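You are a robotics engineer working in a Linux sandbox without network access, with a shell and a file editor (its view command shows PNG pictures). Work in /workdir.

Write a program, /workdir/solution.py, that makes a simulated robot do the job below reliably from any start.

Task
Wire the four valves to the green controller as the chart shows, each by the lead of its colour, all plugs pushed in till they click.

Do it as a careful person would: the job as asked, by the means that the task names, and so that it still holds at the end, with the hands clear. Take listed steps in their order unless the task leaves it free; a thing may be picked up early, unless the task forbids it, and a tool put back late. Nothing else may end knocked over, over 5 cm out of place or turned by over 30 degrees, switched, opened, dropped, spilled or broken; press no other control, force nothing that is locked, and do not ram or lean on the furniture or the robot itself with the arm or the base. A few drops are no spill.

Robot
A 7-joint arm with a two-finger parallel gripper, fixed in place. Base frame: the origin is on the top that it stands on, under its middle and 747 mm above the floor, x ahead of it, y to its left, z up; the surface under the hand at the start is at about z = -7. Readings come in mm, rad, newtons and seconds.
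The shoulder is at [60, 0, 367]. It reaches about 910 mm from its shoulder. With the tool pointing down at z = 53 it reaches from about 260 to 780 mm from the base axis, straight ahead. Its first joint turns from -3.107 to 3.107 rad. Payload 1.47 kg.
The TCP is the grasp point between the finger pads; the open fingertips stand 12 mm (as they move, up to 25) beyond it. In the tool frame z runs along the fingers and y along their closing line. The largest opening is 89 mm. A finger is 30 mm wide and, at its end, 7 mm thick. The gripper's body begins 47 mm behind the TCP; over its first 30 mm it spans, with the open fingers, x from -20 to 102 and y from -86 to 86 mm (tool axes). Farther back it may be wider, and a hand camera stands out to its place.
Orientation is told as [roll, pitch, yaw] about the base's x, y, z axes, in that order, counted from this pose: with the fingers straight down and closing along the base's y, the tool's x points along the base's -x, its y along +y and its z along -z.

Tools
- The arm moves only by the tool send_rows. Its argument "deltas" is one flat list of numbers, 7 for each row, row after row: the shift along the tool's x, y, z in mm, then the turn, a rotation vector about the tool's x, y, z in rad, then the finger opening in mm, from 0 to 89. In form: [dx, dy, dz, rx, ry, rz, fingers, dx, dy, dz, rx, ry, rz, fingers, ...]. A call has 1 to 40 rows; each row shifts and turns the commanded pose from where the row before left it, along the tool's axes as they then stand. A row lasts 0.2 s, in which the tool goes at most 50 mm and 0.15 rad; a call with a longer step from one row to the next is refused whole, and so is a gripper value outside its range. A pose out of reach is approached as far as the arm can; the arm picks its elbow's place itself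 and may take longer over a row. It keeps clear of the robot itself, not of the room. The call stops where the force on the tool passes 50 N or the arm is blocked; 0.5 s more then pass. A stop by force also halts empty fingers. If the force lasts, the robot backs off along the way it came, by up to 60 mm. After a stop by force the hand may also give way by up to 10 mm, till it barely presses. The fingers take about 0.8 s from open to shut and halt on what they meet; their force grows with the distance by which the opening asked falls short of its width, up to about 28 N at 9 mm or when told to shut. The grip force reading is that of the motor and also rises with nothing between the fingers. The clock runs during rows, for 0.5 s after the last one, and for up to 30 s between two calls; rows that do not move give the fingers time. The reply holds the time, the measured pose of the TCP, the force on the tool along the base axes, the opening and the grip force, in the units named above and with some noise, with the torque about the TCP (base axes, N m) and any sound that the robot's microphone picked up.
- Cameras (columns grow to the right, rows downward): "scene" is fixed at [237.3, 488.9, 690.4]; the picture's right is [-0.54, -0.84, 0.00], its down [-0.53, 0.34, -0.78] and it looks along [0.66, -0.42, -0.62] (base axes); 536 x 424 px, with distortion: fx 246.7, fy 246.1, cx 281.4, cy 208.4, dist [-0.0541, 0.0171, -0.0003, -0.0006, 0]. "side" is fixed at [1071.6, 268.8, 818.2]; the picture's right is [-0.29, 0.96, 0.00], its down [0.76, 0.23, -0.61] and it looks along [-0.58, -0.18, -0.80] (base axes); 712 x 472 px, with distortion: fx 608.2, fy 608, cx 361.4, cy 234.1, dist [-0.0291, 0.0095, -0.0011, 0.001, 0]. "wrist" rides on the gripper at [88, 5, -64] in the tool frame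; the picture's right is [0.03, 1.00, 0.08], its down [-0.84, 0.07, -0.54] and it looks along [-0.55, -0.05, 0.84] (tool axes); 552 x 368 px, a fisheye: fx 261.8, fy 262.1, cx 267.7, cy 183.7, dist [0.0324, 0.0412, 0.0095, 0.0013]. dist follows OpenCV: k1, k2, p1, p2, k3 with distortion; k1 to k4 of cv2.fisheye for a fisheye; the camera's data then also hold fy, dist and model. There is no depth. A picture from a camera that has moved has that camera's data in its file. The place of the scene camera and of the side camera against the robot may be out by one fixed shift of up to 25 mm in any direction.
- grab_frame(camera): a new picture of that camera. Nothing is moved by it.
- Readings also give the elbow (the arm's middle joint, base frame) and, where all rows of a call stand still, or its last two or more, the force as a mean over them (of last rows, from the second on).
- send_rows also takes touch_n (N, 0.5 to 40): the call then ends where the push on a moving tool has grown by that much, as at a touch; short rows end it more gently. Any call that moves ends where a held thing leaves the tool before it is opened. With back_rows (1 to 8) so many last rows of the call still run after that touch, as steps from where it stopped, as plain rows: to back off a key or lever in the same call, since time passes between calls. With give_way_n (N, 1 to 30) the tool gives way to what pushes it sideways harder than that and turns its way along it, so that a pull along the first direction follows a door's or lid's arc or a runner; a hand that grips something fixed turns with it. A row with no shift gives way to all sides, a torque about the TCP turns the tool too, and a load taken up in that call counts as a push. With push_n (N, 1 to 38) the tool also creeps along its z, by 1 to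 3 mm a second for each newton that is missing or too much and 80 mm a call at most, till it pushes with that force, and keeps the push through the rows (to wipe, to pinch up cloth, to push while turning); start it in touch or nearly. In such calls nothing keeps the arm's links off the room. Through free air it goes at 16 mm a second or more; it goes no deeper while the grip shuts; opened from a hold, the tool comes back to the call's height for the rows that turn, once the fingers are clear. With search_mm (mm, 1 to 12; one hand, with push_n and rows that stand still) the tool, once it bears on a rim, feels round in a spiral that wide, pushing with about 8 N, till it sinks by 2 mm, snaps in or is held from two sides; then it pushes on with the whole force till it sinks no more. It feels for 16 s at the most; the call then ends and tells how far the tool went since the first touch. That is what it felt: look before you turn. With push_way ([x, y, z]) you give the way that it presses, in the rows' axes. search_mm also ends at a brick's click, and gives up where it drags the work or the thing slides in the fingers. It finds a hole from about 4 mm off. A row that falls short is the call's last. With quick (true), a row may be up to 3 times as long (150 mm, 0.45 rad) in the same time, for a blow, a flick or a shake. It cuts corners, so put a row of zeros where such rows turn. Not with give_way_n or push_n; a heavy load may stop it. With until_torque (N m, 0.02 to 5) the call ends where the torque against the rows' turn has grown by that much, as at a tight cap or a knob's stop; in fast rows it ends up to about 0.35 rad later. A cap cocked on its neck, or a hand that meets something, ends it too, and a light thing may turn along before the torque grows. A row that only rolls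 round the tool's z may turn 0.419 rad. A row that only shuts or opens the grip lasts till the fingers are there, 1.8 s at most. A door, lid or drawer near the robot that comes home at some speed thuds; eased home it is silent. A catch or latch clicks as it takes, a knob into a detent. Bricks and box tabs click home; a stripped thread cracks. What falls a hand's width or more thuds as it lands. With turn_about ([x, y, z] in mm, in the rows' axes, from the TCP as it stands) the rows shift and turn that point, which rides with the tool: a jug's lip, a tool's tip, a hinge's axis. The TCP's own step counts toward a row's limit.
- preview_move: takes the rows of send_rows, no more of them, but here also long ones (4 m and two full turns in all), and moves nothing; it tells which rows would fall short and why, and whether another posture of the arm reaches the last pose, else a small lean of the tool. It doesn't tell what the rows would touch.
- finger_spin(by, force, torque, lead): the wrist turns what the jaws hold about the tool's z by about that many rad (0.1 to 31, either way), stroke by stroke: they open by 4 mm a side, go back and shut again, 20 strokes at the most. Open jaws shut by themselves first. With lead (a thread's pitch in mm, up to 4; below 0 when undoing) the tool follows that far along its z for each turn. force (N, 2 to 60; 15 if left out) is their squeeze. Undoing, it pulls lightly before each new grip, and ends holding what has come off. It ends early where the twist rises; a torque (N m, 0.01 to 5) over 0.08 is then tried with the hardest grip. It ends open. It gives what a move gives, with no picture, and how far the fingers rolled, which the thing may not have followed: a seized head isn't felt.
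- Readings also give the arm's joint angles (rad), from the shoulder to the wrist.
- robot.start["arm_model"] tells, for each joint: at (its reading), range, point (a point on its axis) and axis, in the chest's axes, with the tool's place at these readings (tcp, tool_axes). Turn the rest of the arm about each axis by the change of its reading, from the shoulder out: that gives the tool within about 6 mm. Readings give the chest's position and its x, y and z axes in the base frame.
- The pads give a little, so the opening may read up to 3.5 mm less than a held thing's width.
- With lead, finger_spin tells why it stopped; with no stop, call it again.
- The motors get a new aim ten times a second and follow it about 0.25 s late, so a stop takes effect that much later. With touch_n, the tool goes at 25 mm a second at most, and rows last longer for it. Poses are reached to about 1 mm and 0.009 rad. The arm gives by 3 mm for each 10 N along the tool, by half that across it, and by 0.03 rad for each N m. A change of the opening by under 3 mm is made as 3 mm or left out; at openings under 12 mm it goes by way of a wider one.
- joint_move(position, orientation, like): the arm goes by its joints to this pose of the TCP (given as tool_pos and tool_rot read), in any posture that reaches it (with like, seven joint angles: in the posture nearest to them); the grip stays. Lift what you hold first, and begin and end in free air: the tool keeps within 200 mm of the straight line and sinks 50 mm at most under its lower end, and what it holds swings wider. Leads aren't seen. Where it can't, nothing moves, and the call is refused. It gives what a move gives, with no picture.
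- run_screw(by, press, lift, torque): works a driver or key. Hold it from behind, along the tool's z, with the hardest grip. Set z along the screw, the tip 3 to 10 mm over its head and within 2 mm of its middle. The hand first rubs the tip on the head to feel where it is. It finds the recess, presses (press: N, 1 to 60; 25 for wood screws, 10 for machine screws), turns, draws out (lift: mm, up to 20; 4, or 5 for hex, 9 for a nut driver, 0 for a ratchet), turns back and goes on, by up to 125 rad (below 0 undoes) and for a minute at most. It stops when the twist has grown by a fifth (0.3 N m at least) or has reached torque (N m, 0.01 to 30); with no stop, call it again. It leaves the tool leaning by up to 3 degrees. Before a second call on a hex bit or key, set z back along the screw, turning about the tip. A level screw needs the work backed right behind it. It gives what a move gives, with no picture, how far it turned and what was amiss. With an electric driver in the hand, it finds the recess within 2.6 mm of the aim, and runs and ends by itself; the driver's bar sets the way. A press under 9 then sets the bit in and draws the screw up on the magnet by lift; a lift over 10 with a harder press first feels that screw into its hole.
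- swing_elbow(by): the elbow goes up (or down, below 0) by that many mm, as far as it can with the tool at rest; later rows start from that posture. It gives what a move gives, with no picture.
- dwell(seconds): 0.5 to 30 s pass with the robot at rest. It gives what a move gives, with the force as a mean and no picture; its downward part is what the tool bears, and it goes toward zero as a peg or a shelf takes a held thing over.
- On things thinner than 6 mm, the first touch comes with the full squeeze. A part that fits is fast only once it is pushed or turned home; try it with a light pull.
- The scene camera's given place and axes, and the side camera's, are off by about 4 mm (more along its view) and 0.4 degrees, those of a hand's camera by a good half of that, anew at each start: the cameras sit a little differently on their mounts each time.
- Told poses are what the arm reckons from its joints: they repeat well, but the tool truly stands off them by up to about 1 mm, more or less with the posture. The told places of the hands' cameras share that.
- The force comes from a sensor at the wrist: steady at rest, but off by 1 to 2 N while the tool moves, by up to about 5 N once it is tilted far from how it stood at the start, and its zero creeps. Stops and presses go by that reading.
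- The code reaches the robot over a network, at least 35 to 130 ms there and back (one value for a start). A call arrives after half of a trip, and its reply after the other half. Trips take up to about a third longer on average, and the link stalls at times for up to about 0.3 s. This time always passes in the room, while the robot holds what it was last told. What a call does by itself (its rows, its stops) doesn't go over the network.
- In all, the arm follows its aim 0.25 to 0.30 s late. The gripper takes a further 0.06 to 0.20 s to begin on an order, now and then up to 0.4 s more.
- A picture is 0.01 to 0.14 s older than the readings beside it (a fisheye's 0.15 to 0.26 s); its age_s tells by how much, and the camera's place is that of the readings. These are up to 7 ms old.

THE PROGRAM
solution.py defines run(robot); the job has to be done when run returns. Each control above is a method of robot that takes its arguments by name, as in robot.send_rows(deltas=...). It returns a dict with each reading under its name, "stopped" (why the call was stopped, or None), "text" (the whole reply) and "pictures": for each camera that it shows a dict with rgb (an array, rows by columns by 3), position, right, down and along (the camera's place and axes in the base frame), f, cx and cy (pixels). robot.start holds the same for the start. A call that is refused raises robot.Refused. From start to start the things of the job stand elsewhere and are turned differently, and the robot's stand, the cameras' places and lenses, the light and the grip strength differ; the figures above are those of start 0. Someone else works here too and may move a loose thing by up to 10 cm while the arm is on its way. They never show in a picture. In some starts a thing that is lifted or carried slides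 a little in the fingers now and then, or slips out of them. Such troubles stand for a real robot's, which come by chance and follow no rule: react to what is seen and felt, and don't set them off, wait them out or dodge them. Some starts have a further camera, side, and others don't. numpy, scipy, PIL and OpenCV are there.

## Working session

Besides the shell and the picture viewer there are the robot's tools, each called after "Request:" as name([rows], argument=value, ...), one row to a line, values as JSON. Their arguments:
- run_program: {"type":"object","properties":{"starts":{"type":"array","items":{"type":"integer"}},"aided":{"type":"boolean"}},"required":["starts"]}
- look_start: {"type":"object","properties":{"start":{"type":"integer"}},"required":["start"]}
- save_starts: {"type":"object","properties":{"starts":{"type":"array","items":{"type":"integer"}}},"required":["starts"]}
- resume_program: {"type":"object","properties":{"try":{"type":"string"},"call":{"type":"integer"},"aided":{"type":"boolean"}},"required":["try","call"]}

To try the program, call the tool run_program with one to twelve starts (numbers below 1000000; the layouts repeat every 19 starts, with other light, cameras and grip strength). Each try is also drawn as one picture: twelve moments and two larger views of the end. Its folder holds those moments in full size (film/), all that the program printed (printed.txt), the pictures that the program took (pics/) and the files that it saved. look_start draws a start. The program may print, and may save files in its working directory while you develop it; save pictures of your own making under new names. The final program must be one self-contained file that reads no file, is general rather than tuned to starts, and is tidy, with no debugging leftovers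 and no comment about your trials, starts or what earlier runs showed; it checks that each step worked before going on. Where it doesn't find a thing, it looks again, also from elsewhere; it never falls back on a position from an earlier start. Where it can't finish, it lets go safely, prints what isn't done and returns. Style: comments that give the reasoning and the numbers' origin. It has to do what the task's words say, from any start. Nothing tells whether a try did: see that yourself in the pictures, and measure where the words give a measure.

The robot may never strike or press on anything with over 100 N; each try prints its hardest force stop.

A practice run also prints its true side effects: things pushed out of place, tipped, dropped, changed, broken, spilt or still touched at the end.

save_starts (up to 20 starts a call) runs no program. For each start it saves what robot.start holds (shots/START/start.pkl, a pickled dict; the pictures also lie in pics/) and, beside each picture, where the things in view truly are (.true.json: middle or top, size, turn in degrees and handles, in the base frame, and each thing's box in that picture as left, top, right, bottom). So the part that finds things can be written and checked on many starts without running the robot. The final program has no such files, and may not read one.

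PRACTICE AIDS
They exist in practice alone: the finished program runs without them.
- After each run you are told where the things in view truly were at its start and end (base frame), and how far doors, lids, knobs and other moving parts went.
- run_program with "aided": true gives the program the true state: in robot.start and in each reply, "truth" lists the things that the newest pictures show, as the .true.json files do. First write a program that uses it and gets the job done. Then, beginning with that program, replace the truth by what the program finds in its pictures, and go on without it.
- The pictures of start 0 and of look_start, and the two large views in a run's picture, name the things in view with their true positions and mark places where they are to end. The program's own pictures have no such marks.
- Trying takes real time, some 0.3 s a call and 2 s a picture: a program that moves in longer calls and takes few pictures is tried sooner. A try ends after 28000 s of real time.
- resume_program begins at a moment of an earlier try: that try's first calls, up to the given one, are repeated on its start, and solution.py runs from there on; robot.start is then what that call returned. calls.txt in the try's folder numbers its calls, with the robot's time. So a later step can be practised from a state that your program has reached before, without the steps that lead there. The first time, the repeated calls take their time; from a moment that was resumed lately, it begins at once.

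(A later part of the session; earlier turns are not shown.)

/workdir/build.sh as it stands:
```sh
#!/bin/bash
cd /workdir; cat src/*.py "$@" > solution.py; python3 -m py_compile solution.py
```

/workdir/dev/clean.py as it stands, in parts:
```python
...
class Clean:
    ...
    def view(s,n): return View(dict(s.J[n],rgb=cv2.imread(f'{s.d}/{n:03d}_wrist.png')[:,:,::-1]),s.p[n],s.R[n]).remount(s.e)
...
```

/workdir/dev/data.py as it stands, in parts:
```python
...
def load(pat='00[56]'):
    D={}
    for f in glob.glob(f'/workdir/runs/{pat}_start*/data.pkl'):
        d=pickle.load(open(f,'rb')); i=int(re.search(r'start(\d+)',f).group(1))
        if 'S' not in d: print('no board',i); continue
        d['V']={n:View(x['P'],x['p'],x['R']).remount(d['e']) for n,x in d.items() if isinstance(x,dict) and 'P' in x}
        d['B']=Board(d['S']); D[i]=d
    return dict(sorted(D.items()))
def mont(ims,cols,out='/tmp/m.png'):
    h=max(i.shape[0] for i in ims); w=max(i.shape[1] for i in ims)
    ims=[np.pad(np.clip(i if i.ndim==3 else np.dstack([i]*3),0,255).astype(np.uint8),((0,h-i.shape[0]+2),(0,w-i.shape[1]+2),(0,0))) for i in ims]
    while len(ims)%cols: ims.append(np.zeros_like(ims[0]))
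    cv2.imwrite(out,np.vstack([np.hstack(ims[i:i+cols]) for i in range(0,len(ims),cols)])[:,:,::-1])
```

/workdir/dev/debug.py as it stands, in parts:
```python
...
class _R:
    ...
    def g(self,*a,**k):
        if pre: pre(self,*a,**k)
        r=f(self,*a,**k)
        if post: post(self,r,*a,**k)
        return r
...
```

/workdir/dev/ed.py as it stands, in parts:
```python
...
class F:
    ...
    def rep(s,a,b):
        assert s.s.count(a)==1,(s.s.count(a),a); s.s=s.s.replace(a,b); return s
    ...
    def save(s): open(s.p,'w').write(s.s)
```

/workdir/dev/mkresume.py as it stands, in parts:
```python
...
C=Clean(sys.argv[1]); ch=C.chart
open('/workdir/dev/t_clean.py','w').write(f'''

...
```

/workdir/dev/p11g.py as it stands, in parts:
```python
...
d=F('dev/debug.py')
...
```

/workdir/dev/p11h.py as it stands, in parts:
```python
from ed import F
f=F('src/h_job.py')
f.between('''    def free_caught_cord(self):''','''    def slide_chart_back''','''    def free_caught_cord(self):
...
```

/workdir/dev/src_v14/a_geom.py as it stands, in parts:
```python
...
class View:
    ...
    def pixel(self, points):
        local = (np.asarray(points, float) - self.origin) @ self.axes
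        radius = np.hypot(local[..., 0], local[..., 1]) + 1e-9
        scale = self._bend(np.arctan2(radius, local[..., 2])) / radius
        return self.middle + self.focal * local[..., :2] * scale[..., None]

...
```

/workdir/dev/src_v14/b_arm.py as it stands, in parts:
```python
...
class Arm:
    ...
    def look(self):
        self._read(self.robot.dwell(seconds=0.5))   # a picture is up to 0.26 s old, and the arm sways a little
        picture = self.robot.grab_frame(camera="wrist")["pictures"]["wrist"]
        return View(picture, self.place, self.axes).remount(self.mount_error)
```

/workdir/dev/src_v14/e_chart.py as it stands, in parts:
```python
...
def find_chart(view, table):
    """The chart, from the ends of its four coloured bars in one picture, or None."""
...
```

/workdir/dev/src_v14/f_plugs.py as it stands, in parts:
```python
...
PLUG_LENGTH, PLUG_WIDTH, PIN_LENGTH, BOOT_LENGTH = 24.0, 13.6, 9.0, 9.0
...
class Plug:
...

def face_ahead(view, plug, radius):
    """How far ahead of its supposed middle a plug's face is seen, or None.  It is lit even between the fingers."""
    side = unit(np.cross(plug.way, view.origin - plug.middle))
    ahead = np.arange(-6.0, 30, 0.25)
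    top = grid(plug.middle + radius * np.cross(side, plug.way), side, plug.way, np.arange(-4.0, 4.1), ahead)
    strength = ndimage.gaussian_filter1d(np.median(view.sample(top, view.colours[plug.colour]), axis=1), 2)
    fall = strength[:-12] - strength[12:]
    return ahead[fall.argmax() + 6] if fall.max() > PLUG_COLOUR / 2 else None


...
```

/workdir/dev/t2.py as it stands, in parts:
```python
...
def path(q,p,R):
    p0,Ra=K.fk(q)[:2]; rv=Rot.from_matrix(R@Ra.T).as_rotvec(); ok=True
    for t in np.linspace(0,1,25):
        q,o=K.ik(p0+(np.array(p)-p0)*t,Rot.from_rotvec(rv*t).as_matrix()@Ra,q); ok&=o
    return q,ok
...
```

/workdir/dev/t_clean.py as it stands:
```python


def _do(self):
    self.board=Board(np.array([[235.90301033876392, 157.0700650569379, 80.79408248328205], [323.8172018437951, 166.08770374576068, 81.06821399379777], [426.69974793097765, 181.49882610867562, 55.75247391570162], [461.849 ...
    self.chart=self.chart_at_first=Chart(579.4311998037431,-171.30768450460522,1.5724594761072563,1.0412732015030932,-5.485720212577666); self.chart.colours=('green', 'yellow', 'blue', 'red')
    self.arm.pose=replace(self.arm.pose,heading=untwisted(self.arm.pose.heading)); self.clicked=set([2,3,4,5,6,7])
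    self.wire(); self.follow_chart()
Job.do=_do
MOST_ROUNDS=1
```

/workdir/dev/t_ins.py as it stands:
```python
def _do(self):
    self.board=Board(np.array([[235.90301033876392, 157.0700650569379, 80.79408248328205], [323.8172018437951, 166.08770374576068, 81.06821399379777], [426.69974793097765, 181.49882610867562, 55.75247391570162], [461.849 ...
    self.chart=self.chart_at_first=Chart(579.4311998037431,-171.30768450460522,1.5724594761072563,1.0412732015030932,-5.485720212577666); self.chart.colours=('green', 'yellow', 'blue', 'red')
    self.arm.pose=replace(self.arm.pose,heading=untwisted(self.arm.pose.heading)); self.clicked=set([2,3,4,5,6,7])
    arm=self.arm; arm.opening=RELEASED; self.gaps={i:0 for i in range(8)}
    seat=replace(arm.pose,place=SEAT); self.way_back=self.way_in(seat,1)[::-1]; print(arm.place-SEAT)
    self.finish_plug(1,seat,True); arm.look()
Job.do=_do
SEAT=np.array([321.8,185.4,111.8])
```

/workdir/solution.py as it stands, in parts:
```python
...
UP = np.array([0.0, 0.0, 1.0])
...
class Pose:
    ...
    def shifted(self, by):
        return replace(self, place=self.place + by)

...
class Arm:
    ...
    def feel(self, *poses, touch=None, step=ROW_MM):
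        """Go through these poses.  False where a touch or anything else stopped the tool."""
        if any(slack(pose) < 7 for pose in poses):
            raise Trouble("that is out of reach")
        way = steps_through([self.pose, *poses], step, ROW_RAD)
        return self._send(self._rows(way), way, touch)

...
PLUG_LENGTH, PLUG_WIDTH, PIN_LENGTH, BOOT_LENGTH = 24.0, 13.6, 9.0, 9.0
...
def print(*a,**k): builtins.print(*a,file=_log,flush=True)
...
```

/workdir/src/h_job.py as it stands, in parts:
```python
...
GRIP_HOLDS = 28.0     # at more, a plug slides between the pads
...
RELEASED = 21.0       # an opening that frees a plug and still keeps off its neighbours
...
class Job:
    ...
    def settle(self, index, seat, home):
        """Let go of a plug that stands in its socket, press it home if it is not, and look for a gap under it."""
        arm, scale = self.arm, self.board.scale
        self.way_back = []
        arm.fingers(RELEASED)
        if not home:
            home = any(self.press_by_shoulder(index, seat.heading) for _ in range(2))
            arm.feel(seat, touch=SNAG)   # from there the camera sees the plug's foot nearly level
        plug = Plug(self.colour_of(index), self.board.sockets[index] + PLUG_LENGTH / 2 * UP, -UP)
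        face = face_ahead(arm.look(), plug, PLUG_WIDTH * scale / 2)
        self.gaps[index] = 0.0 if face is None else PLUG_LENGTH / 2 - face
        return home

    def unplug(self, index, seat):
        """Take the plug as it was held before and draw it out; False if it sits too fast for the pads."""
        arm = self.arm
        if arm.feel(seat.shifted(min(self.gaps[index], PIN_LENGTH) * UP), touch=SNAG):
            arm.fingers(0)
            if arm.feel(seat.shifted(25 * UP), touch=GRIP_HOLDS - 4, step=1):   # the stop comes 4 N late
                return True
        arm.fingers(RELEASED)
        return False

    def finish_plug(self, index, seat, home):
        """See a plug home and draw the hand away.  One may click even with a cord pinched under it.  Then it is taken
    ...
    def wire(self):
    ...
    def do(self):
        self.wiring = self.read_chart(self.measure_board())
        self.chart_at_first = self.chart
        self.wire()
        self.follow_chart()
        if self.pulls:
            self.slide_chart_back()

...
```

View /tmp/m.png

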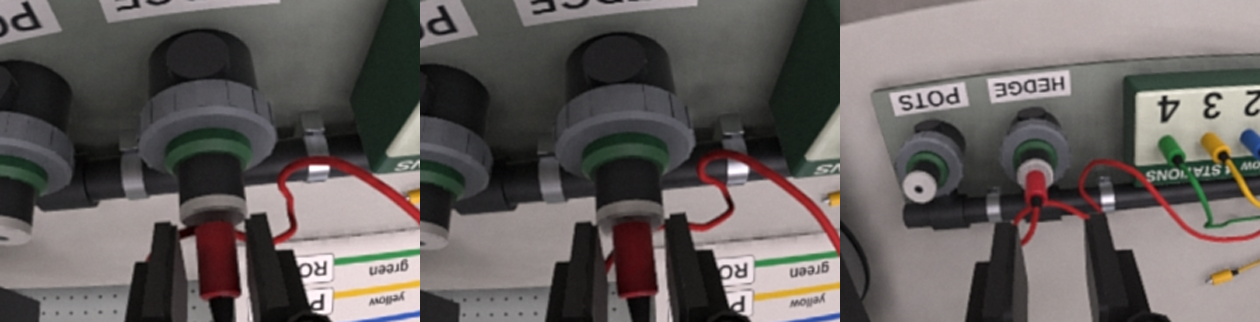

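```bash
cd /workdir/dev; python3 - <<'E'
from ed import F
F('src/h_job.py').rep('''            if arm.feel(seat.shifted(25 * UP), touch=GRIP_HOLDS - 4, step=1):   # the stop comes 4 N late
                return True
''','''            lifted = arm.feel(seat.shifted(25 * UP), touch=GRIP_HOLDS - 4, step=1)   # the stop comes 4 N late
            if (lifted or "pop" in arm.heard) and arm.width > PLUG_WIDTH * self.board.scale - 2:
                return True
''').save()
print([next(n for n in range(b,b+19) if n%19==l) for b,l in zip(range(30000,41000,1000),(0,7,8,9,11,12,13,16,17,18))])
E
cd ..; ./build.sh; awk 'length>120' solution.py; md5sum solution.py; cp -r src dev/src_v15
```

```text
[30001, 31015, 32004, 33012, 34002, 35010, 36018, 37009, 38017, 39006]
6e06cad6027c4d5626b1f552ac98ce59  solution.py
```

Request:
run_program(starts=[30001,31015,32004,33012,34002,35010,36018,37009,38017,39006])

```text
start 30001: the program ran to its end; ended at 1212 s after 672 calls; force stops 0; side effects: none; picture: runs/061_start30001/film.png
truly, at the start (base frame, mm): red lead middle [576.0, -49.0, -3.0]; red plug middle [839.0, -35.0, 0.0], turned -64.0 degrees; red plug middle [308.0, 5.0, 0.0], turned 86.0 degrees; blue lead middle [423.0, -77.0, -5.0]; blue plug middle [701.0, -108.0, 0.0], turned -100.0 degrees; blue plug middle [161.0, -98.0, 0.0], turned 141.0 degrees; yellow lead middle [440.0, 25.0, -5.0]; yellow plug middle [659.0, 73.0, 0.0], turned -41.0 degrees; yellow plug middle [188.0, 8.0, 0.0], turned 117.0 degrees; green lead middle [566.0, -89.0, -4.0]; green plug middle [842.0, -60.0, 0.0], turned -26.0 degrees; green plug middle [293.0, -112.0, 0.0], turned -104.0 degrees; wiring chart middle [587.0, -279.0, 125.0], turned -179.0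 degrees
truly, at the end (base frame, mm): red lead middle [419.0, 67.0, 80.0]; red plug middle [535.0, 163.0, 58.0], turned -129.0 degrees; red plug middle [338.0, 146.0, 82.0], turned 72.0 degrees; blue lead middle [620.0, 82.0, 66.0]; blue plug middle [716.0, 169.0, 82.0], turned -89.0 degrees; blue plug middle [502.0, 161.0, 58.0], turned 92.0 degrees; yellow lead middle [387.0, 67.0, 88.0]; yellow plug middle [469.0, 159.0, 58.0], turned -81.0 degrees; yellow plug middle [255.0, 142.0, 82.0], turned 138.0 degrees; green lead middle [539.0, 66.0, 88.0]; green plug middle [633.0, 164.0, 82.0], turned -112.0 degrees; green plug middle [435.0, 157.0, 58.0], turned 95.0 degrees; wiring chart middle [587.0, -279.0, 125.0], turned -179.0 degrees
All eight plugs have clicked and are seen in their sockets.

start 31015: the program ran to its end; ended at 1324 s after 771 calls; force stops 0; side effects: none; picture: runs/061_start31015/film.png
truly, at the start (base frame, mm): red lead middle [576.0, 48.0, 0.0]; red plug middle [848.0, 84.0, 4.0], turned 97.0 degrees; red plug middle [303.0, 11.0, 4.0], turned -89.0 degrees; blue lead middle [534.0, -94.0, 0.0]; blue plug middle [794.0, -8.0, 4.0], turned 128.0 degrees; blue plug middle [264.0, -113.0, 4.0], turned 80.0 degrees; yellow lead middle [443.0, 48.0, 2.0]; yellow plug middle [705.0, 100.0, 5.0], turned -93.0 degrees; yellow plug middle [202.0, -34.0, 4.0], turned -109.0 degrees; green lead middle [490.0, -31.0, 0.0]; green plug middle [737.0, 59.0, 4.0], turned 132.0 degrees; green plug middle [222.0, -55.0, 5.0], turned -80.0 degrees
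truly, at the end (base frame, mm): red lead middle [433.0, 88.0, 91.0]; red plug middle [514.0, 189.0, 63.0], turned -84.0 degrees; red plug middle [317.0, 162.0, 88.0], turned 158.0 degrees; blue lead middle [603.0, 101.0, 99.0]; blue plug middle [697.0, 204.0, 87.0], turned -86.0 degrees; blue plug middle [481.0, 185.0, 63.0], turned 99.0 degrees; yellow lead middle [376.0, 92.0, 81.0]; yellow plug middle [448.0, 181.0, 63.0], turned -81.0 degrees; yellow plug middle [233.0, 153.0, 88.0], turned 95.0 degrees; green lead middle [524.0, 92.0, 91.0]; green plug middle [613.0, 195.0, 88.0], turned -126.0 degrees; green plug middle [414.0, 178.0, 64.0], turned 96.0 degrees; wiring chart middle [424.0, -280.0, 125.0], turned -174.0 degrees
Looking again: the pin does not go into the socket.
All eight plugs have clicked and are seen in their sockets.

start 32004: the program ran to its end; ended at 1129 s after 667 calls; force stops 0; side effects: none; picture: runs/061_start32004/film.png
truly, at the start (base frame, mm): red lead middle [487.0, -60.0, 2.0]; red plug middle [756.0, -57.0, 6.0], turned 112.0 degrees; red plug middle [214.0, -27.0, 6.0], turned 89.0 degrees; blue lead middle [599.0, -113.0, 1.0]; blue plug middle [847.0, -85.0, 6.0], turned 140.0 degrees; blue plug middle [333.0, -94.0, 6.0], turned -92.0 degrees; yellow lead middle [436.0, -5.0, 1.0]; yellow plug middle [712.0, -1.0, 6.0], turned -91.0 degrees; yellow plug middle [164.0, 15.0, 6.0], turned 91.0 degrees; green lead middle [595.0, -41.0, 3.0]; green plug middle [875.0, -6.0, 6.0], turned 97.0 degrees; green plug middle [315.0, -60.0, 6.0], turned 109.0 degrees; wiring chart middle [425.0, -327.0, 128.0], turned 169.0 degrees
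truly, at the end (base frame, mm): red lead middle [442.0, 37.0, 100.0]; red plug middle [547.0, 123.0, 67.0], turned -94.0 degrees; red plug middle [341.0, 132.0, 92.0], turned 132.0 degrees; blue lead middle [635.0, 23.0, 111.0]; blue plug middle [736.0, 107.0, 92.0], turned -77.0 degrees; blue plug middle [513.0, 126.0, 67.0], turned 92.0 degrees; yellow lead middle [367.0, 45.0, 99.0]; yellow plug middle [478.0, 128.0, 67.0], turned -92.0 degrees; yellow plug middle [254.0, 138.0, 92.0], turned 138.0 degrees; green lead middle [538.0, 29.0, 93.0]; green plug middle [649.0, 112.0, 92.0], turned -74.0 degrees; green plug middle [443.0, 130.0, 67.0], turned 86.0 degrees; wiring chart middle [425.0, -327.0, 128.0], turned 169.0 degrees
All eight plugs have clicked and are seen in their sockets.

start 33012: the program ran to its end; ended at 1516 s after 874 calls; force stops 0; side effects: none; picture: runs/061_start33012/film.png
truly, at the start (base frame, mm): red lead middle [444.0, 37.0, -6.0]; red plug middle [696.0, 98.0, -2.0], turned -98.0 degrees; red plug middle [187.0, -8.0, -2.0], turned -94.0 degrees; blue lead middle [450.0, -56.0, -6.0]; blue plug middle [720.0, 18.0, -2.0], turned -65.0 degrees; blue plug middle [190.0, -151.0, -2.0], turned -84.0 degrees; yellow lead middle [563.0, 108.0, -6.0]; yellow plug middle [835.0, 146.0, -2.0], turned -77.0 degrees; yellow plug middle [292.0, 63.0, -2.0], turned -77.0 degrees; green lead middle [527.0, 18.0, -6.0]; green plug middle [800.0, 88.0, -2.0], turned -74.0 degrees; green plug middle [252.0, -47.0, -2.0], turned -75.0 degrees; wiring chart middle [523.0, -180.0, 124.0], turned -177.0 degrees
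truly, at the end (base frame, mm): red lead middle [433.0, 102.0, 76.0]; red plug middle [535.0, 204.0, 56.0], turned -128.0 degrees; red plug middle [339.0, 176.0, 81.0], turned 96.0 degrees; blue lead middle [619.0, 125.0, 83.0]; blue plug middle [716.0, 221.0, 81.0], turned 129.0 degrees; blue plug middle [502.0, 200.0, 57.0], turned -61.0 degrees; yellow lead middle [384.0, 94.0, 84.0]; yellow plug middle [469.0, 196.0, 56.0], turned -84.0 degrees; yellow plug middle [256.0, 166.0, 81.0], turned 97.0 degrees; green lead middle [538.0, 111.0, 75.0]; green plug middle [633.0, 211.0, 81.0], turned -119.0 degrees; green plug middle [436.0, 192.0, 56.0], turned 97.0 degrees; wiring chart middle [523.0, -180.0, 124.0], turned -177.0 degrees
All eight plugs have clicked and are seen in their sockets.

start 34002: the program ran to its end; ended at 1266 s after 701 calls; force stops 0; side effects: none; picture: runs/061_start34002/film.png
truly, at the start (base frame, mm): red lead middle [596.0, -78.0, 0.0]; red plug middle [870.0, -88.0, 4.0], turned -81.0 degrees; red plug middle [321.0, -65.0, 4.0], turned -84.0 degrees; blue lead middle [561.0, -194.0, 0.0]; blue plug middle [831.0, -226.0, 4.0], turned -123.0 degrees; blue plug middle [299.0, -154.0, 4.0], turned -143.0 degrees; yellow lead middle [530.0, -51.0, 0.0]; yellow plug middle [800.0, -58.0, 4.0], turned 95.0 degrees; yellow plug middle [263.0, -11.0, 4.0], turned -117.0 degrees; green lead middle [547.0, -87.0, 1.0]; green plug middle [811.0, -151.0, 4.0], turned 110.0 degrees; green plug middle [287.0, 20.0, 4.0], turned -104.0 degrees
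truly, at the end (base frame, mm): red lead middle [452.0, 15.0, 98.0]; red plug middle [561.0, 98.0, 63.0], turned -95.0 degrees; red plug middle [363.0, 113.0, 87.0], turned 97.0 degrees; blue lead middle [637.0, -7.0, 102.0]; blue plug middle [741.0, 76.0, 87.0], turned -83.0 degrees; blue plug middle [528.0, 102.0, 63.0], turned 83.0 degrees; yellow lead middle [384.0, 24.0, 97.0]; yellow plug middle [495.0, 105.0, 63.0], turned -95.0 degrees; yellow plug middle [280.0, 122.0, 87.0], turned 142.0 degrees; green lead middle [550.0, 9.0, 81.0]; green plug middle [658.0, 84.0, 87.0], turned -6.0 degrees; green plug middle [461.0, 108.0, 63.0], turned 17.0 degrees; wiring chart middle [515.0, -323.0, 121.0], turned -175.0 degrees
All eight plugs have clicked and are seen in their sockets.

start 35010: the program ran to its end; ended at 1493 s after 850 calls; force stops 0; side effects: none; picture: runs/061_start35010/film.png
truly, at the start (base frame, mm): red lead middle [437.0, 52.0, -1.0]; red plug middle [709.0, 44.0, 3.0], turned 74.0 degrees; red plug middle [207.0, -44.0, 3.0], turned -18.0 degrees; blue lead middle [579.0, -5.0, -1.0]; blue plug middle [860.0, 33.0, 3.0], turned -79.0 degrees; blue plug middle [298.0, -52.0, 3.0], turned 100.0 degrees; yellow lead middle [561.0, 67.0, -2.0]; yellow plug middle [837.0, 89.0, 3.0], turned 94.0 degrees; yellow plug middle [287.0, 37.0, 3.0], turned -83.0 degrees; green lead middle [518.0, 4.0, -1.0]; green plug middle [787.0, -38.0, 3.0], turned -121.0 degrees; green plug middle [240.0, -36.0, 3.0], turned 98.0 degrees
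truly, at the end (base frame, mm): red lead middle [430.0, 134.0, 76.0]; red plug middle [542.0, 205.0, 64.0], turned 155.0 degrees; red plug middle [333.0, 183.0, 90.0], turned -161.0 degrees; blue lead middle [634.0, 118.0, 94.0]; blue plug middle [734.0, 216.0, 90.0], turned -86.0 degrees; blue plug middle [506.0, 202.0, 64.0], turned 96.0 degrees; yellow lead middle [383.0, 126.0, 61.0]; yellow plug middle [471.0, 199.0, 64.0], turned -85.0 degrees; yellow plug middle [245.0, 175.0, 90.0], turned -131.0 degrees; green lead middle [549.0, 111.0, 90.0]; green plug middle [645.0, 209.0, 90.0], turned -104.0 degrees; green plug middle [436.0, 196.0, 64.0], turned 94.0 degrees; wiring chart middle [464.0, -203.0, 119.0], turned -164.0 degrees
All eight plugs have clicked and are seen in their sockets.

start 36018: the program ran to its end; ended at 2144 s after 1124 calls; force stops 0; side effects: none; picture: runs/061_start36018/film.png
truly, at the start (base frame, mm): red lead middle [440.0, -64.0, 4.0]; red plug middle [667.0, -57.0, 7.0], turned 150.0 degrees; red plug middle [207.0, -39.0, 7.0], turned -110.0 degrees; blue lead middle [496.0, -82.0, 3.0]; blue plug middle [769.0, -145.0, 7.0], turned -112.0 degrees; blue plug middle [232.0, -98.0, 7.0], turned -145.0 degrees; yellow lead middle [570.0, -3.0, 3.0]; yellow plug middle [841.0, 11.0, 7.0], turned -86.0 degrees; yellow plug middle [301.0, -41.0, 7.0], turned -161.0 degrees; green lead middle [522.0, -19.0, 3.0]; green plug middle [797.0, -67.0, 7.0], turned 74.0 degrees; green plug middle [253.0, -25.0, 7.0], turned -84.0 degrees; wiring chart middle [449.0, -272.0, 136.0], turned 174.0 degrees
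truly, at the end (base frame, mm): red lead middle [457.0, 31.0, 94.0]; red plug middle [571.0, 122.0, 69.0], turned -112.0 degrees; red plug middle [363.0, 123.0, 94.0], turned 88.0 degrees; blue lead middle [712.0, 74.0, 131.0]; blue plug middle [761.0, 112.0, 94.0], turned -123.0 degrees; blue plug middle [536.0, 123.0, 68.0], turned 86.0 degrees; yellow lead middle [385.0, 52.0, 116.0]; yellow plug middle [501.0, 123.0, 68.0], turned -92.0 degrees; yellow plug middle [275.0, 125.0, 94.0], turned -1.0 degrees; green lead middle [622.0, 46.0, 97.0]; green plug middle [674.0, 114.0, 94.0], turned -137.0 degrees; green plug middle [466.0, 125.0, 69.0], turned 115.0 degrees; wiring chart middle [449.0, -272.0, 136.0], turned 174.0 degrees
Looking again: the hand did not get through (stopped in row 10: the force on the tool changed by as much as was asked; the commanded pose now lies on the row's line, as far along as the tool got).
All eight plugs have clicked and are seen in their sockets.

start 37009: the program ran to its end; ended at 1210 s after 696 calls; force stops 1, the hardest at 50 N; side effects: none; picture: runs/061_start37009/film.png
truly, at the start (base frame, mm): red lead middle [568.0, 3.0, -6.0]; red plug middle [832.0, -40.0, -2.0], turned -113.0 degrees; red plug middle [308.0, 43.0, -2.0], turned 151.0 degrees; blue lead middle [581.0, -176.0, -7.0]; blue plug middle [834.0, -87.0, -2.0], turned -66.0 degrees; blue plug middle [318.0, -127.0, -2.0], turned -117.0 degrees; yellow lead middle [423.0, 19.0, -7.0]; yellow plug middle [694.0, 49.0, -2.0], turned -81.0 degrees; yellow plug middle [163.0, 59.0, -2.0], turned 84.0 degrees; green lead middle [477.0, -50.0, -7.0]; green plug middle [746.0, -83.0, -2.0], turned -111.0 degrees; green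 plug middle [202.0, -47.0, -2.0], turned -106.0 degrees; wiring chart middle [496.0, -314.0, 116.0], turned -178.0 degrees
truly, at the end (base frame, mm): red lead middle [458.0, 67.0, 93.0]; red plug middle [555.0, 158.0, 61.0], turned -91.0 degrees; red plug middle [342.0, 151.0, 87.0], turned 156.0 degrees; blue lead middle [644.0, 62.0, 105.0]; blue plug middle [751.0, 155.0, 87.0], turned -87.0 degrees; blue plug middle [519.0, 158.0, 61.0], turned 91.0 degrees; yellow lead middle [359.0, 66.0, 102.0]; yellow plug middle [483.0, 157.0, 61.0], turned -85.0 degrees; yellow plug middle [252.0, 149.0, 87.0], turned 93.0 degrees; green lead middle [536.0, 63.0, 96.0]; green plug middle [661.0, 154.0, 87.0], turned -134.0 degrees; green plug middle [447.0, 157.0, 61.0], turned 91.0 degrees; wiring chart middle [496.0, -314.0, 116.0], turned -178.0 degrees
All eight plugs have clicked and are seen in their sockets.

start 38017: the program ran to its end; ended at 1466 s after 814 calls; force stops 0; side effects: none; picture: runs/061_start38017/film.png
truly, at the start (base frame, mm): red lead middle [558.0, -59.0, -2.0]; red plug middle [829.0, -27.0, 1.0], turned 96.0 degrees; red plug middle [301.0, -92.0, 1.0], turned -85.0 degrees; blue lead middle [453.0, -120.0, -4.0]; blue plug middle [694.0, -213.0, 1.0], turned -141.0 degrees; blue plug middle [191.0, -77.0, 1.0], turned -129.0 degrees; yellow lead middle [538.0, -78.0, -1.0]; yellow plug middle [804.0, -133.0, 1.0], turned 88.0 degrees; yellow plug middle [276.0, 2.0, 1.0], turned -104.0 degrees; green lead middle [472.0, -74.0, -3.0]; green plug middle [749.0, -140.0, 1.0], turned 75.0 degrees; green plug middle [196.0, -6.0, 1.0], turned -90.0 degrees; wiring chart middle [426.0, -303.0, 118.0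], turned -176.0 degrees
truly, at the end (base frame, mm): red lead middle [480.0, 37.0, 73.0]; red plug middle [573.0, 98.0, 63.0], turned -147.0 degrees; red plug middle [364.0, 114.0, 89.0], turned 151.0 degrees; blue lead middle [626.0, 0.0, 103.0]; blue plug middle [764.0, 75.0, 88.0], turned -151.0 degrees; blue plug middle [538.0, 102.0, 63.0], turned 85.0 degrees; yellow lead middle [400.0, 42.0, 68.0]; yellow plug middle [503.0, 105.0, 63.0], turned -96.0 degrees; yellow plug middle [276.0, 123.0, 88.0], turned -163.0 degrees; green lead middle [537.0, 22.0, 74.0]; green plug middle [676.0, 83.0, 89.0], turned -116.0 degrees; green plug middle [468.0, 109.0, 63.0], turned 66.0 degrees; wiring chart middle [426.0, -303.0, 118.0], turned -176.0 degrees
Looking again: the hand did not get through (stopped in row 1: the force on the tool changed by as much as was asked; the commanded pose now lies on the row's line, as far along as the tool got).
All eight plugs have clicked and are seen in their sockets.

start 39006: the program ran to its end; ended at 1259 s after 715 calls; force stops 0; side effects: none; picture: runs/061_start39006/film.png
truly, at the start (base frame, mm): red lead middle [591.0, 68.0, -3.0]; red plug middle [852.0, 140.0, 1.0], turned 101.0 degrees; red plug middle [334.0, 56.0, 1.0], turned 80.0 degrees; blue lead middle [554.0, 14.0, -3.0]; blue plug middle [818.0, 115.0, 1.0], turned 115.0 degrees; blue plug middle [291.0, -54.0, 1.0], turned -118.0 degrees; yellow lead middle [439.0, 8.0, -3.0]; yellow plug middle [698.0, 31.0, 1.0], turned 131.0 degrees; yellow plug middle [208.0, -47.0, 1.0], turned 159.0 degrees; green lead middle [456.0, -121.0, -3.0]; green plug middle [711.0, -47.0, 1.0], turned -117.0 degrees; green plug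 middle [216.0, -123.0, 1.0], turned -146.0 degrees
truly, at the end (base frame, mm): red lead middle [431.0, 90.0, 94.0]; red plug middle [532.0, 192.0, 63.0], turned -110.0 degrees; red plug middle [323.0, 166.0, 89.0], turned 96.0 degrees; blue lead middle [591.0, 114.0, 56.0]; blue plug middle [723.0, 207.0, 89.0], turned -51.0 degrees; blue plug middle [497.0, 189.0, 64.0], turned 93.0 degrees; yellow lead middle [383.0, 111.0, 65.0]; yellow plug middle [462.0, 185.0, 63.0], turned -39.0 degrees; yellow plug middle [236.0, 157.0, 89.0], turned 64.0 degrees; green lead middle [519.0, 99.0, 92.0]; green plug middle [636.0, 198.0, 89.0], turned 167.0 degrees; green plug middle [426.0, 182.0, 63.0], turned 96.0 degrees; wiring chart middle [582.0, -273.0, 124.0], turned -179.0 degrees
All eight plugs have clicked and are seen in their sockets.
```

```bash
cd /workdir/dev; cat > gap2.py <<'E'
from clean import *
from multiprocessing import Pool
def one(run):
    C=Clean(run); B=C.B; col={i:c for c,I in WIR.items() for i in I}; g={}
    for n in C.N[9:]:
        tip=C.p[n]+25*C.R[n][:,2]; d=np.linalg.norm(B.sockets+12*UP-tip,axis=1); i=int(d.argmin())
        if d[i]<14:
            f=face_ahead(C.view(n),Plug(col[i],B.sockets[i]+12*UP,-UP),PLUG_WIDTH*B.scale/2)
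            g.setdefault(i,[]).append(None if f is None else float(12-f))
    return run+' '+' '.join(f'{i}:'+','.join(map(str,v)) for i,v in g.items())
if __name__=='__main__':
    runs=sorted(os.path.basename(d) for d in glob.glob('/workdir/runs/'+sys.argv[1]+'*'))
    with Pool(4) as p:
        for o in p.map(one,runs): print(o)
E
timeout 550 python3 gap2.py 061; cat > seq.py <<'E'
import sys
s=''
for l in map(str.split,open(f'/workdir/runs/{sys.argv[1]}/calls.txt')):
    k=l[3]
    s+=f'\n{l[0]}({l[1]}s) J' if k=='joint_move' else {'send_rows':'r','dwell':'','grab_frame':'G','preview_move':'p'}.get(k,k)
    if len(l)>4: s+='<'+' '.join(l[4:])+'>'
print(s)
E
python3 seq.py 061_start37009; python3 - <<'E'
import glob,json
for s in (31015,34002,35010):
    seen=set()
    for f in glob.glob('/workdir/shots/*/**/*.true.json',recursive=True):
        k=f.split('/')[3]
        if k.isdigit() and int(k)%19==s%19:
            J=json.load(open(f)); J=J if isinstance(J,list) else J.get('things',J)
            for t in J:
                if 'chart' in t['name']: seen.add((tuple(t['centre']),t['yaw']))
    print(s,seen)
E
```

```text
061_start30001 3:-0.5 0:-0.5 1:-0.25 5:-0.5 4:-0.5 7:0.0 2:-0.5 6:1.0
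061_start31015 3:-0.5 0:-0.75 5:0.0 1:0.75 2:-7.75 6:-0.25 4:0.5 7:-1.0
061_start32004 3:-0.25 0:-0.5 6:0.5 2:0.0 5:-0.25 1:-0.75 4:0.0 7:-0.25
061_start33012 4:1.0
061_start34002 6:-0.5 0:-1.0 1:-0.75
061_start35010 3:-3.0 0:-0.25 5:-1.0 1:-1.0 4:-0.25 7:-0.5 6:0.0
061_start36018 3:0.0 0:-0.75 2:0.75 6:0.0 1:0.5 5:0.75 4:0.0 7:-0.25
061_start37009 7:0.25
061_start38017 5:-4.75 1:-1.0 3:-0.5 0:-0.75 2:-0.25 6:0.25 4:0.75 7:-0.5
061_start39006 4:-0.25 7:0.0 0:-0.5 3:-0.25 1:-0.75 5:-8.75 2:0.25 6:-0.5
r
2(6.7s) JGrGrGrGrGrGrGrGrGr
30(43.7s) JrGrGrGrGrGrprrGrrrrrrrGpprrrrrGrrrrrrrrrrrrrrrGrrr
90(152.6s) JrGrGrGrGrGrprrGrrrrrrrGpprrrrrGrrrrrrrrrrrrrGrrr
148(254.8s) JrGrGrGrGrGrprrGrrrrrrrrrrrrr
183(323.0s) JrGrGrGrGrGrrGrGrGrGr
213(363.8s) JrrGrGrGrGrprrGrrrrrrrGpprrrrrGrrrrrrrrrrrrrrGrrr
270(468.5s) JrGrGrGrGrGrprrGrrrrrrrrrrrrr
305(542.9s) JrGrGrGrGrGrprrGrrrrrrrGpprrrrrGrrrrrrrrrrrrrrrrrrrrrrrrrrrrrrrrrrrrrrrrGrrr
390(685.1s) JrGrGrGrGrGrprrGrrrrrrrGpprrrrrGrrrrrrrrrrrrrrGrrr
449(792.5s) JrGrGrGrGrGrprrGrrrrrrrGpprrrrrGrrrrrrrrrrrrrrrrrrrGrrr
513(901.7s) JrGrGrGrGrGrprrGrrrrrrrrrrrrr
548(966.3s) JrGrGrGrGrGrprrGrrrrrrrGpprrrrrGrrrrrrrrrrrrrrGrrr
607(1073.6s) JrGrGrGrGrGrprrGrrrrrrrGpppppprrrrrGrrrrrrrrrrrrrrrrrrrrrrrGrrrrGrGrGrGrr
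693(1206.3s) JrG
31015 set()
34002 {((515.0, -323.0, 121.0), -175.0)}
35010 {((464.0, -203.0, 119.0), -164.0)}
```

View /workdir/runs/061_start37009/film.png

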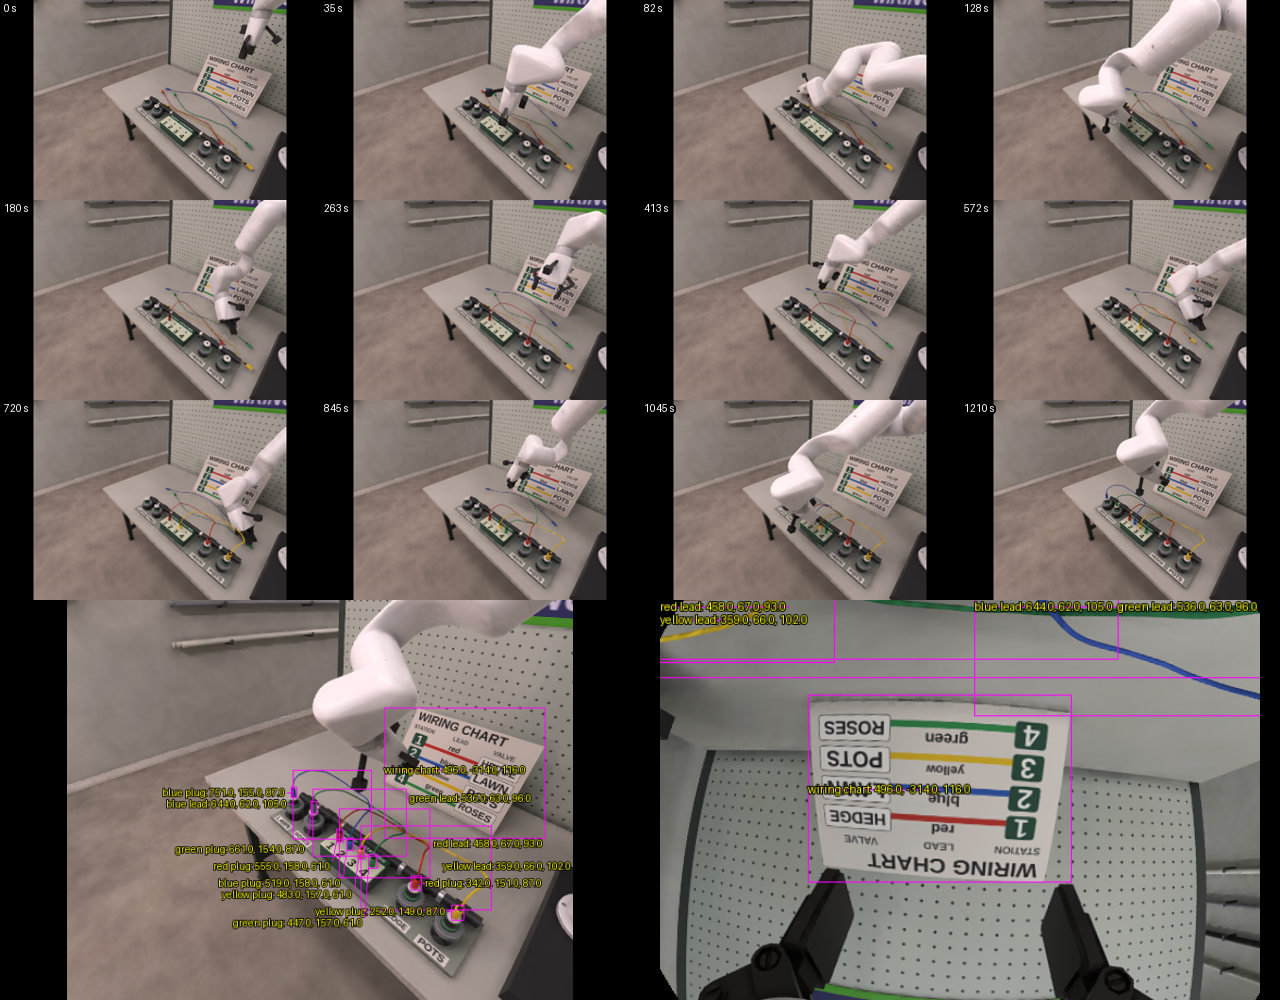

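```bash
cd /workdir/dev; cat > gap2.py <<'E'
from clean import *
from multiprocessing import Pool
import pickle
def one(run):
    C=Clean(run); B=C.B; col={i:c for c,I in WIR.items() for i in I}; g={}; keep=[]
    for m,n in zip(C.N[9:],C.N[10:]):
        tip=C.p[n]+25*C.R[n][:,2]; d=np.linalg.norm(B.sockets+12*UP-tip,axis=1); i=int(d.argmin())
        if d[i]<30 and np.linalg.norm(C.p[m]-C.p[n]-25*UP)<12:
            v=C.view(n); P=Plug(col[i],B.sockets[i]+12*UP,-UP)
            f=face_ahead(v,P,PLUG_WIDTH*B.scale/2)
            g.setdefault(i,[]).append(None if f is None else float(12-f)); keep.append((run,n,i,v,P,B.scale,f))
    return run+' '+' '.join(f'{i}:'+','.join(map(str,v)) for i,v in g.items()),keep
if __name__=='__main__':
    runs=sorted(os.path.basename(d) for d in glob.glob('/workdir/runs/'+sys.argv[1]+'*')); K=[]
    with Pool(4) as p:
        for o,k in p.map(one,runs): print(o); K+=k
    pickle.dump(K,open(f'/tmp/gap{sys.argv[1]}.pkl','wb')); ims=[]
    for run,n,i,v,P,s,f in K:
        if f is None or abs(12-f)>1.1:
            x,y=v.pixel(P.middle-12*UP).round().astype(int)
            im=cv2.resize(v.rgb[y-50:y+60,x-55:x+55].astype(np.uint8),None,fx=2.5,fy=2.5,interpolation=cv2.INTER_CUBIC); cv2.putText(im,f'{run[9:]} {i} {f and 12-f}',(3,12),0,.45,(255,0,255)); ims.append(im)
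    if ims: mont(ims,4)
E
timeout 550 python3 gap2.py 061; awk 'NR>1{ if(($1>=345&&$1<=390)||($1>=650&&$1<=680)) printf "%d:%.1f ",$1,$2-t} {t=$2}' ../runs/061_start37009/calls.txt; echo; ls -d ../runs/*_start{7,26,45} ../shots/{7,26,45} 2>/dev/null | tail -4
```

```text
061_start30001 3:-0.5 0:-0.5 1:-0.25 5:-0.5 4:-0.5 7:0.0 2:-0.5 6:1.0
061_start31015 3:-0.5 0:-0.75 5:0.0 1:0.75 2:-7.75 6:-0.25 4:0.5 7:-1.0
061_start32004 3:-0.25 0:-0.5 6:0.5 2:0.0 5:-0.25 1:-0.75 4:0.0 7:-0.25
061_start33012 1:-0.5 5:0.0 2:0.5 6:-0.25 0:-0.75 3:0.25 7:-0.25 4:1.0
061_start34002 6:-0.5 2:0.25 3:-1.0 0:-1.0 5:-7.5 1:-0.75 4:-0.5 7:-0.25
061_start35010 3:-3.0 0:-0.25 5:-1.0 1:-1.0 4:-0.25 7:-0.5 2:0.0 6:0.0
061_start36018 3:0.0 0:-0.75 2:0.75 6:0.0 1:0.5 5:0.75 4:0.0 7:-0.25
061_start37009 5:-8.75 1:-0.5 3:0.0 0:-1.0 2:0.25 6:-0.5 4:-0.25 7:0.25
061_start38017 5:-4.75 1:-1.0 3:-0.5 0:-0.75 2:-0.25 6:0.25 4:0.75 7:-0.5
061_start39006 4:-0.25 7:0.0 0:-0.5 3:-0.25 1:-0.75 5:-8.75 2:0.25 6:-0.5
345:1.4 346:1.6 347:1.2 348:1.2 349:1.3 350:1.2 351:1.2 352:1.2 353:1.2 354:1.2 355:1.2 356:1.2 357:1.2 358:1.2 359:1.2 360:1.3 361:1.2 362:1.2 363:1.2 364:1.6 365:2.4 366:1.6 367:1.2 368:1.5 369:1.2 370:1.2 371:1.2 372:1.2 373:1.2 374:1.2 375:1.2 376:1.2 377:1.2 378:1.2 379:1.2 380:1.1 381:1.2 382:1.2 383:1.6 384:2.1 385:1.1 386:0.1 387:3.4 388:2.6 389:2.6 390:2.2 650:0.0 651:1.5 652:1.6 653:1.2 654:1.2 655:1.2 656:1.3 657:1.1 658:1.3 659:1.2 660:1.2 661:1.2 662:1.2 663:1.2 664:1.2 665:1.2 666:1.2 667:1.2 668:1.2 669:1.2 670:1.2 671:1.3 672:1.2 673:2.0 674:1.1 675:0.0 676:3.5 677:2.6 678:2.0 679:2.2 680:1.1 
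../runs/011_start7
../runs/015_start26
../runs/050_start45
../shots/7
```

View /tmp/m.png

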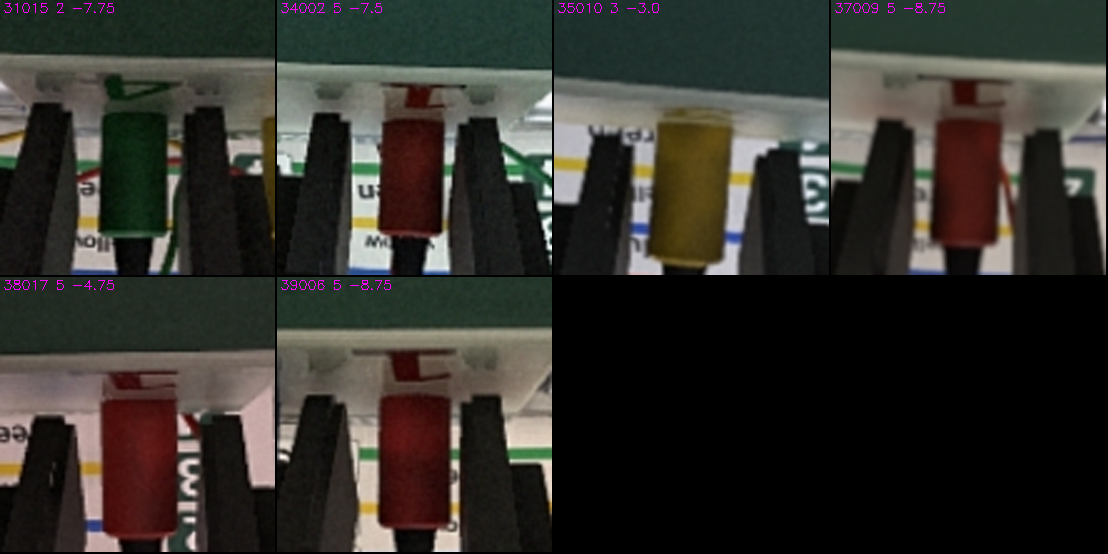

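```bash
cd /workdir/dev; python3 - <<'E'
from ed import F
F('src/f_plugs.py').rep('def face_ahead(view, plug, radius):','def face_ahead(view, plug, radius, furthest=30.0):').rep('np.arange(-6.0, 30, 0.25)','np.arange(-6.0, furthest, 0.25)').save()
F('src/h_job.py').rep('''        face = face_ahead(arm.look(), plug, PLUG_WIDTH * scale / 2)
''','''        # The search ends just below the socket, since the stations' glossy digits mirror the plug's colour.
        face = face_ahead(arm.look(), plug, PLUG_WIDTH * scale / 2, furthest=PLUG_LENGTH / 2 + 3)
''').save()
E
cd ..; ./build.sh; cd dev; python3 - <<'E'
from clean import *
import pickle
from collections import Counter
K=pickle.load(open('/tmp/gap061.pkl','rb'))
G=[face_ahead(v,P,PLUG_WIDTH*s/2,15.) for run,n,i,v,P,s,f in K]
print(sorted(Counter(99 if g is None else float(12-g) for g in G).items()))
# as if the socket were 2.5 mm lower
G=[face_ahead(v,replace(P,middle=P.middle-2.5*UP),PLUG_WIDTH*s/2,15.) for run,n,i,v,P,s,f in K]
print(sorted(Counter(99 if g is None else float(12-g) for g in G).items()))
C=Clean('061_start31015'); ch=find_chart(C.view(C.N[-1]),C.B.origin[2]); print('31015 chart moved',(ch.middle-C.chart.middle).round(1))
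E
python3 mkresume.py 061_start37009 "[5,1,3]" 1; python3 - <<'E'
s=open('t_clean.py').read(); head=s[:s.index('    self.wire()')]
open('t_ins.py','w').write(head+'''    arm=self.arm; arm.opening=RELEASED; self.gaps={i:0 for i in range(8)}
    self.finish_plug(0,arm.pose,False)
Job.do=_do
''')
E
cd ..; ./build.sh dev/quiet.py dev/debug.py dev/t_ins.py
```

```text
[(-1.0, 4), (-0.75, 11), (-0.5, 16), (-0.25, 17), (0.0, 15), (0.25, 6), (0.5, 5), (0.75, 4), (1.0, 2)]
[(-0.5, 1), (1.25, 1), (1.5, 7), (1.75, 7), (2.0, 17), (2.25, 15), (2.5, 15), (2.75, 6), (3.0, 5), (3.25, 4), (3.5, 2)]
31015 chart moved [16.5 -7.   0. ]
```

Request:
resume_program(try="061_start37009", call=364)

```text
start 37009: the simulator could not run this start; take another
```

```bash
cd /workdir; cat runs/062_start37009/log.txt; ./build.sh
```

```text
  shoulder
   push [-0.24  0.07  9.94] [0.17 0.33 0.15] 5.3 
   push [ 0.66 -0.43  8.94] [-0.06  0.44  0.09] 5.3 
   push [-0.34  0.27  6.84] [ 0.24  0.31 -0.21] 5.3 
   push [-0.14 -0.03  5.84] [ 0.1   0.28 -0.18] 5.3 
   push [0.06 0.37 5.04] [-0.06  0.43  2.84] 5.0 
   push [0.56 0.37 4.94] [-0.43  0.19  5.77] 5.0 
   push [0.76 0.47 4.74] [-1.66 -0.65 11.83] 5.0 
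   push [0.26 0.17 4.74] [-0.59 -0.34 12.89] 5.0 
   push [0.56 0.07 4.44] [-1.49 -1.08 16.42] 5.0 
   push [0.66 0.87 3.94] [-2.19 -1.78 21.28] 5.0 
   push [-0.04  0.57  3.34] [-1.75 -0.79 23.43] 5.0 
   push [-0.44 -1.33 -0.76] [-0.52 -0.48 16.99] 5.0 heard: snap
   push [-0.34 -1.33 -0.86] [-1.91 -2.12 20.28] 5.0 
  -> home
```

```bash
cd /workdir; ls runs/062_start37009; tail -n 6 runs/062_start37009/trace.txt | cut -c1-230; tail -n 5 runs/062_start37009/calls.txt; cat runs/062_start37009/printed.txt; awk 'NR>1{ printf "%d:%.1f%s ",$1,$2-t,($4=="send_rows"?"":substr($4,1,1))} {t=$2}' runs/061_start37009/calls.txt | tr ' ' '\n' | grep -v -E ':1\.[123]$|[dp]$' | sed 's/.*g$/G/' | tr '\n' ' ' | sed 's/\([0-9]*:[0-9.]*j\)/\n\1/g' | sed -E 's/ [0-9]+:/ /g'
```

```text
log.txt
printed.txt
solution.py
trace.txt
15 665.9 [251.3 148.4 129.2] [91.  0.] F [-0.49 -0.95 17.31] w 5.0 q [ 1.19 -0.36 -0.71  3.03 -0.57  0.44 -0.55] None heard: snap
16 667.1 [251.4 148.4 129.1] [91.  0.] F [-1.88 -2.59 20.6 ] w 5.0 q [ 1.19 -0.36 -0.71  3.03 -0.56  0.45 -0.55] None 
17 668.3 [248.6 147.4 129.7] [91.  0.] F [ 1.79 -0.32  1.56] w 5.6 q [ 1.19 -0.37 -0.7   3.04 -0.57  0.46 -0.55] None 
18 669.5 [248.3 147.4 130.5] [91. -0.] F [ 1.69 -0.13 -1.69] w 5.6 q [ 1.19 -0.38 -0.7   3.04 -0.57  0.46 -0.55] None 
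19 671.0 [248.6 147.3 131.4] [91. -0.] F [ 0.61 -0.26 -0.39] w 20.8 q [ 1.18 -0.39 -0.7   3.04 -0.57  0.47 -0.55] None 
20 673.2 [250.2 169.7 111. ] [ 90. -33.] F [ 0.11  0.37 -0.15] w 20.8 q [ 1.42  0.17 -0.45  2.62 -0.32  0.87 -0.35] None 

2:5.3j G 3.0 G 2.1 G 1.8 G 2.2 G 2.4 G 3.0 G 4.9 G 3.9 G 2.5 
30:1.0j 2.4 G 3.2 G 1.8 G 2.8 G 1.9 G 1.8 4.6 3.4 G 3.2 1.6 2.9 1.6 1.7 3.2 G 7.3 6.9 10.9 4.5 2.0 G 1.5 1.6 2.1 G 3.4 2.6 2.0 
90:1.3j 2.3 G 3.2 G 1.8 G 2.8 G 1.8 G 1.8 3.6 3.4 G 3.3 1.8 2.9 2.0 1.7 3.1 G 6.6 5.2 10.9 3.5 2.0 G 1.4 1.6 1.4 G 3.4 2.2 2.4 
148:1.2j 2.4 G 3.3 G 1.8 G 2.9 G 2.0 G 1.8 3.6 2.8 G 3.1 1.6 3.4 1.6 3.1 5.3 2.8 1.9 1.6 3.2 6.3 3.4 
183:1.4j 2.4 G 3.3 G 1.8 G 2.9 G 1.8 G 1.8 4.2 G 1.7 G 4.8 G 1.9 G 3.2 
213:1.0j 4.0 2.2 G 1.4 G 1.7 G 1.6 G 2.1 4.2 3.2 G 3.2 1.6 3.0 1.6 1.7 3.2 G 6.3 7.8 10.9 4.5 2.0 G 1.4 2.0 1.4 G 3.4 2.6 2.3 
270:1.8j 2.4 G 3.2 G 1.8 G 2.8 G 1.8 G 1.9 6.0 3.2 G 3.1 1.6 3.2 1.4 4.2 3.8 3.4 1.7 1.5 3.1 6.3 4.6 
305:4.4j 2.5 G 3.2 G 1.8 G 2.9 G 1.8 G 1.8 4.2 5.0 G 3.2 1.6 2.9 1.6 1.7 3.2 G 6.6 5.1 12.3 3.5 1.9 G 1.4 1.6 1.6 2.4 1.6 1.5 1.6 2.1 G 3.4 2.6 2.6 
390:2.2j 2.4 G 3.3 G 1.8 G 2.8 G 1.9 G 1.8 4.2 3.5 G 3.2 2.0 2.8 1.7 1.6 3.2 G 6.9 6.6 10.9 4.4 2.0 G 1.5 1.6 1.4 G 3.5 2.6 2.2 
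449:1.9j 2.4 G 3.3 G 1.8 G 2.9 G 1.8 G 1.9 4.2 3.4 G 3.2 1.6 3.0 1.6 1.7 3.1 G 6.6 4.8 10.8 3.4 2.0 G 1.4 1.6 1.8 G 3.5 2.2 2.0 
513:1.5j 2.4 G 3.3 G 1.8 G 2.9 G 1.8 G 1.8 4.2 3.0 G 3.1 1.6 3.7 1.6 2.4 1.8 1.8 1.7 1.4 3.2 6.1 3.6 
548:2.3j 2.4 G 3.2 G 1.9 G 2.8 G 1.9 G 1.8 4.4 3.4 G 3.2 1.6 2.9 1.6 1.7 3.3 G 6.6 6.7 10.8 4.5 2.0 G 1.5 1.6 1.6 G 3.5 2.6 2.0 
607:1.7j 2.4 G 3.2 G 1.9 G 2.9 G 1.8 G 1.9 4.8 3.6 G 3.3 1.6 3.1 1.6 1.7 3.2 G 7.8 5.0 10.9 3.4 2.0 G 1.5 1.6 2.0 G 3.5 2.6 2.0 2.2 G 1.5 G 1.6 G 1.7 G 2.0 1.6 
693:1.1j 2.4 G tail: cannot open 'runs/062_start37009/calls.txt' for reading: No such file or directory
```

Request:
save_starts(starts=[64,83,102,121,140])

```text
shots/64: start.pkl, pics/000_scene.true.json, pics/000_wrist.true.json, pics/000_side.true.json
shots/83: start.pkl, pics/000_scene.true.json, pics/000_wrist.true.json, pics/000_side.true.json
shots/102: start.pkl, pics/000_scene.true.json, pics/000_wrist.true.json, pics/000_side.true.json
shots/121: start.pkl, pics/000_scene.true.json, pics/000_wrist.true.json, pics/000_side.true.json
shots/140: start.pkl, pics/000_scene.true.json, pics/000_wrist.true.json, pics/000_side.true.json
```

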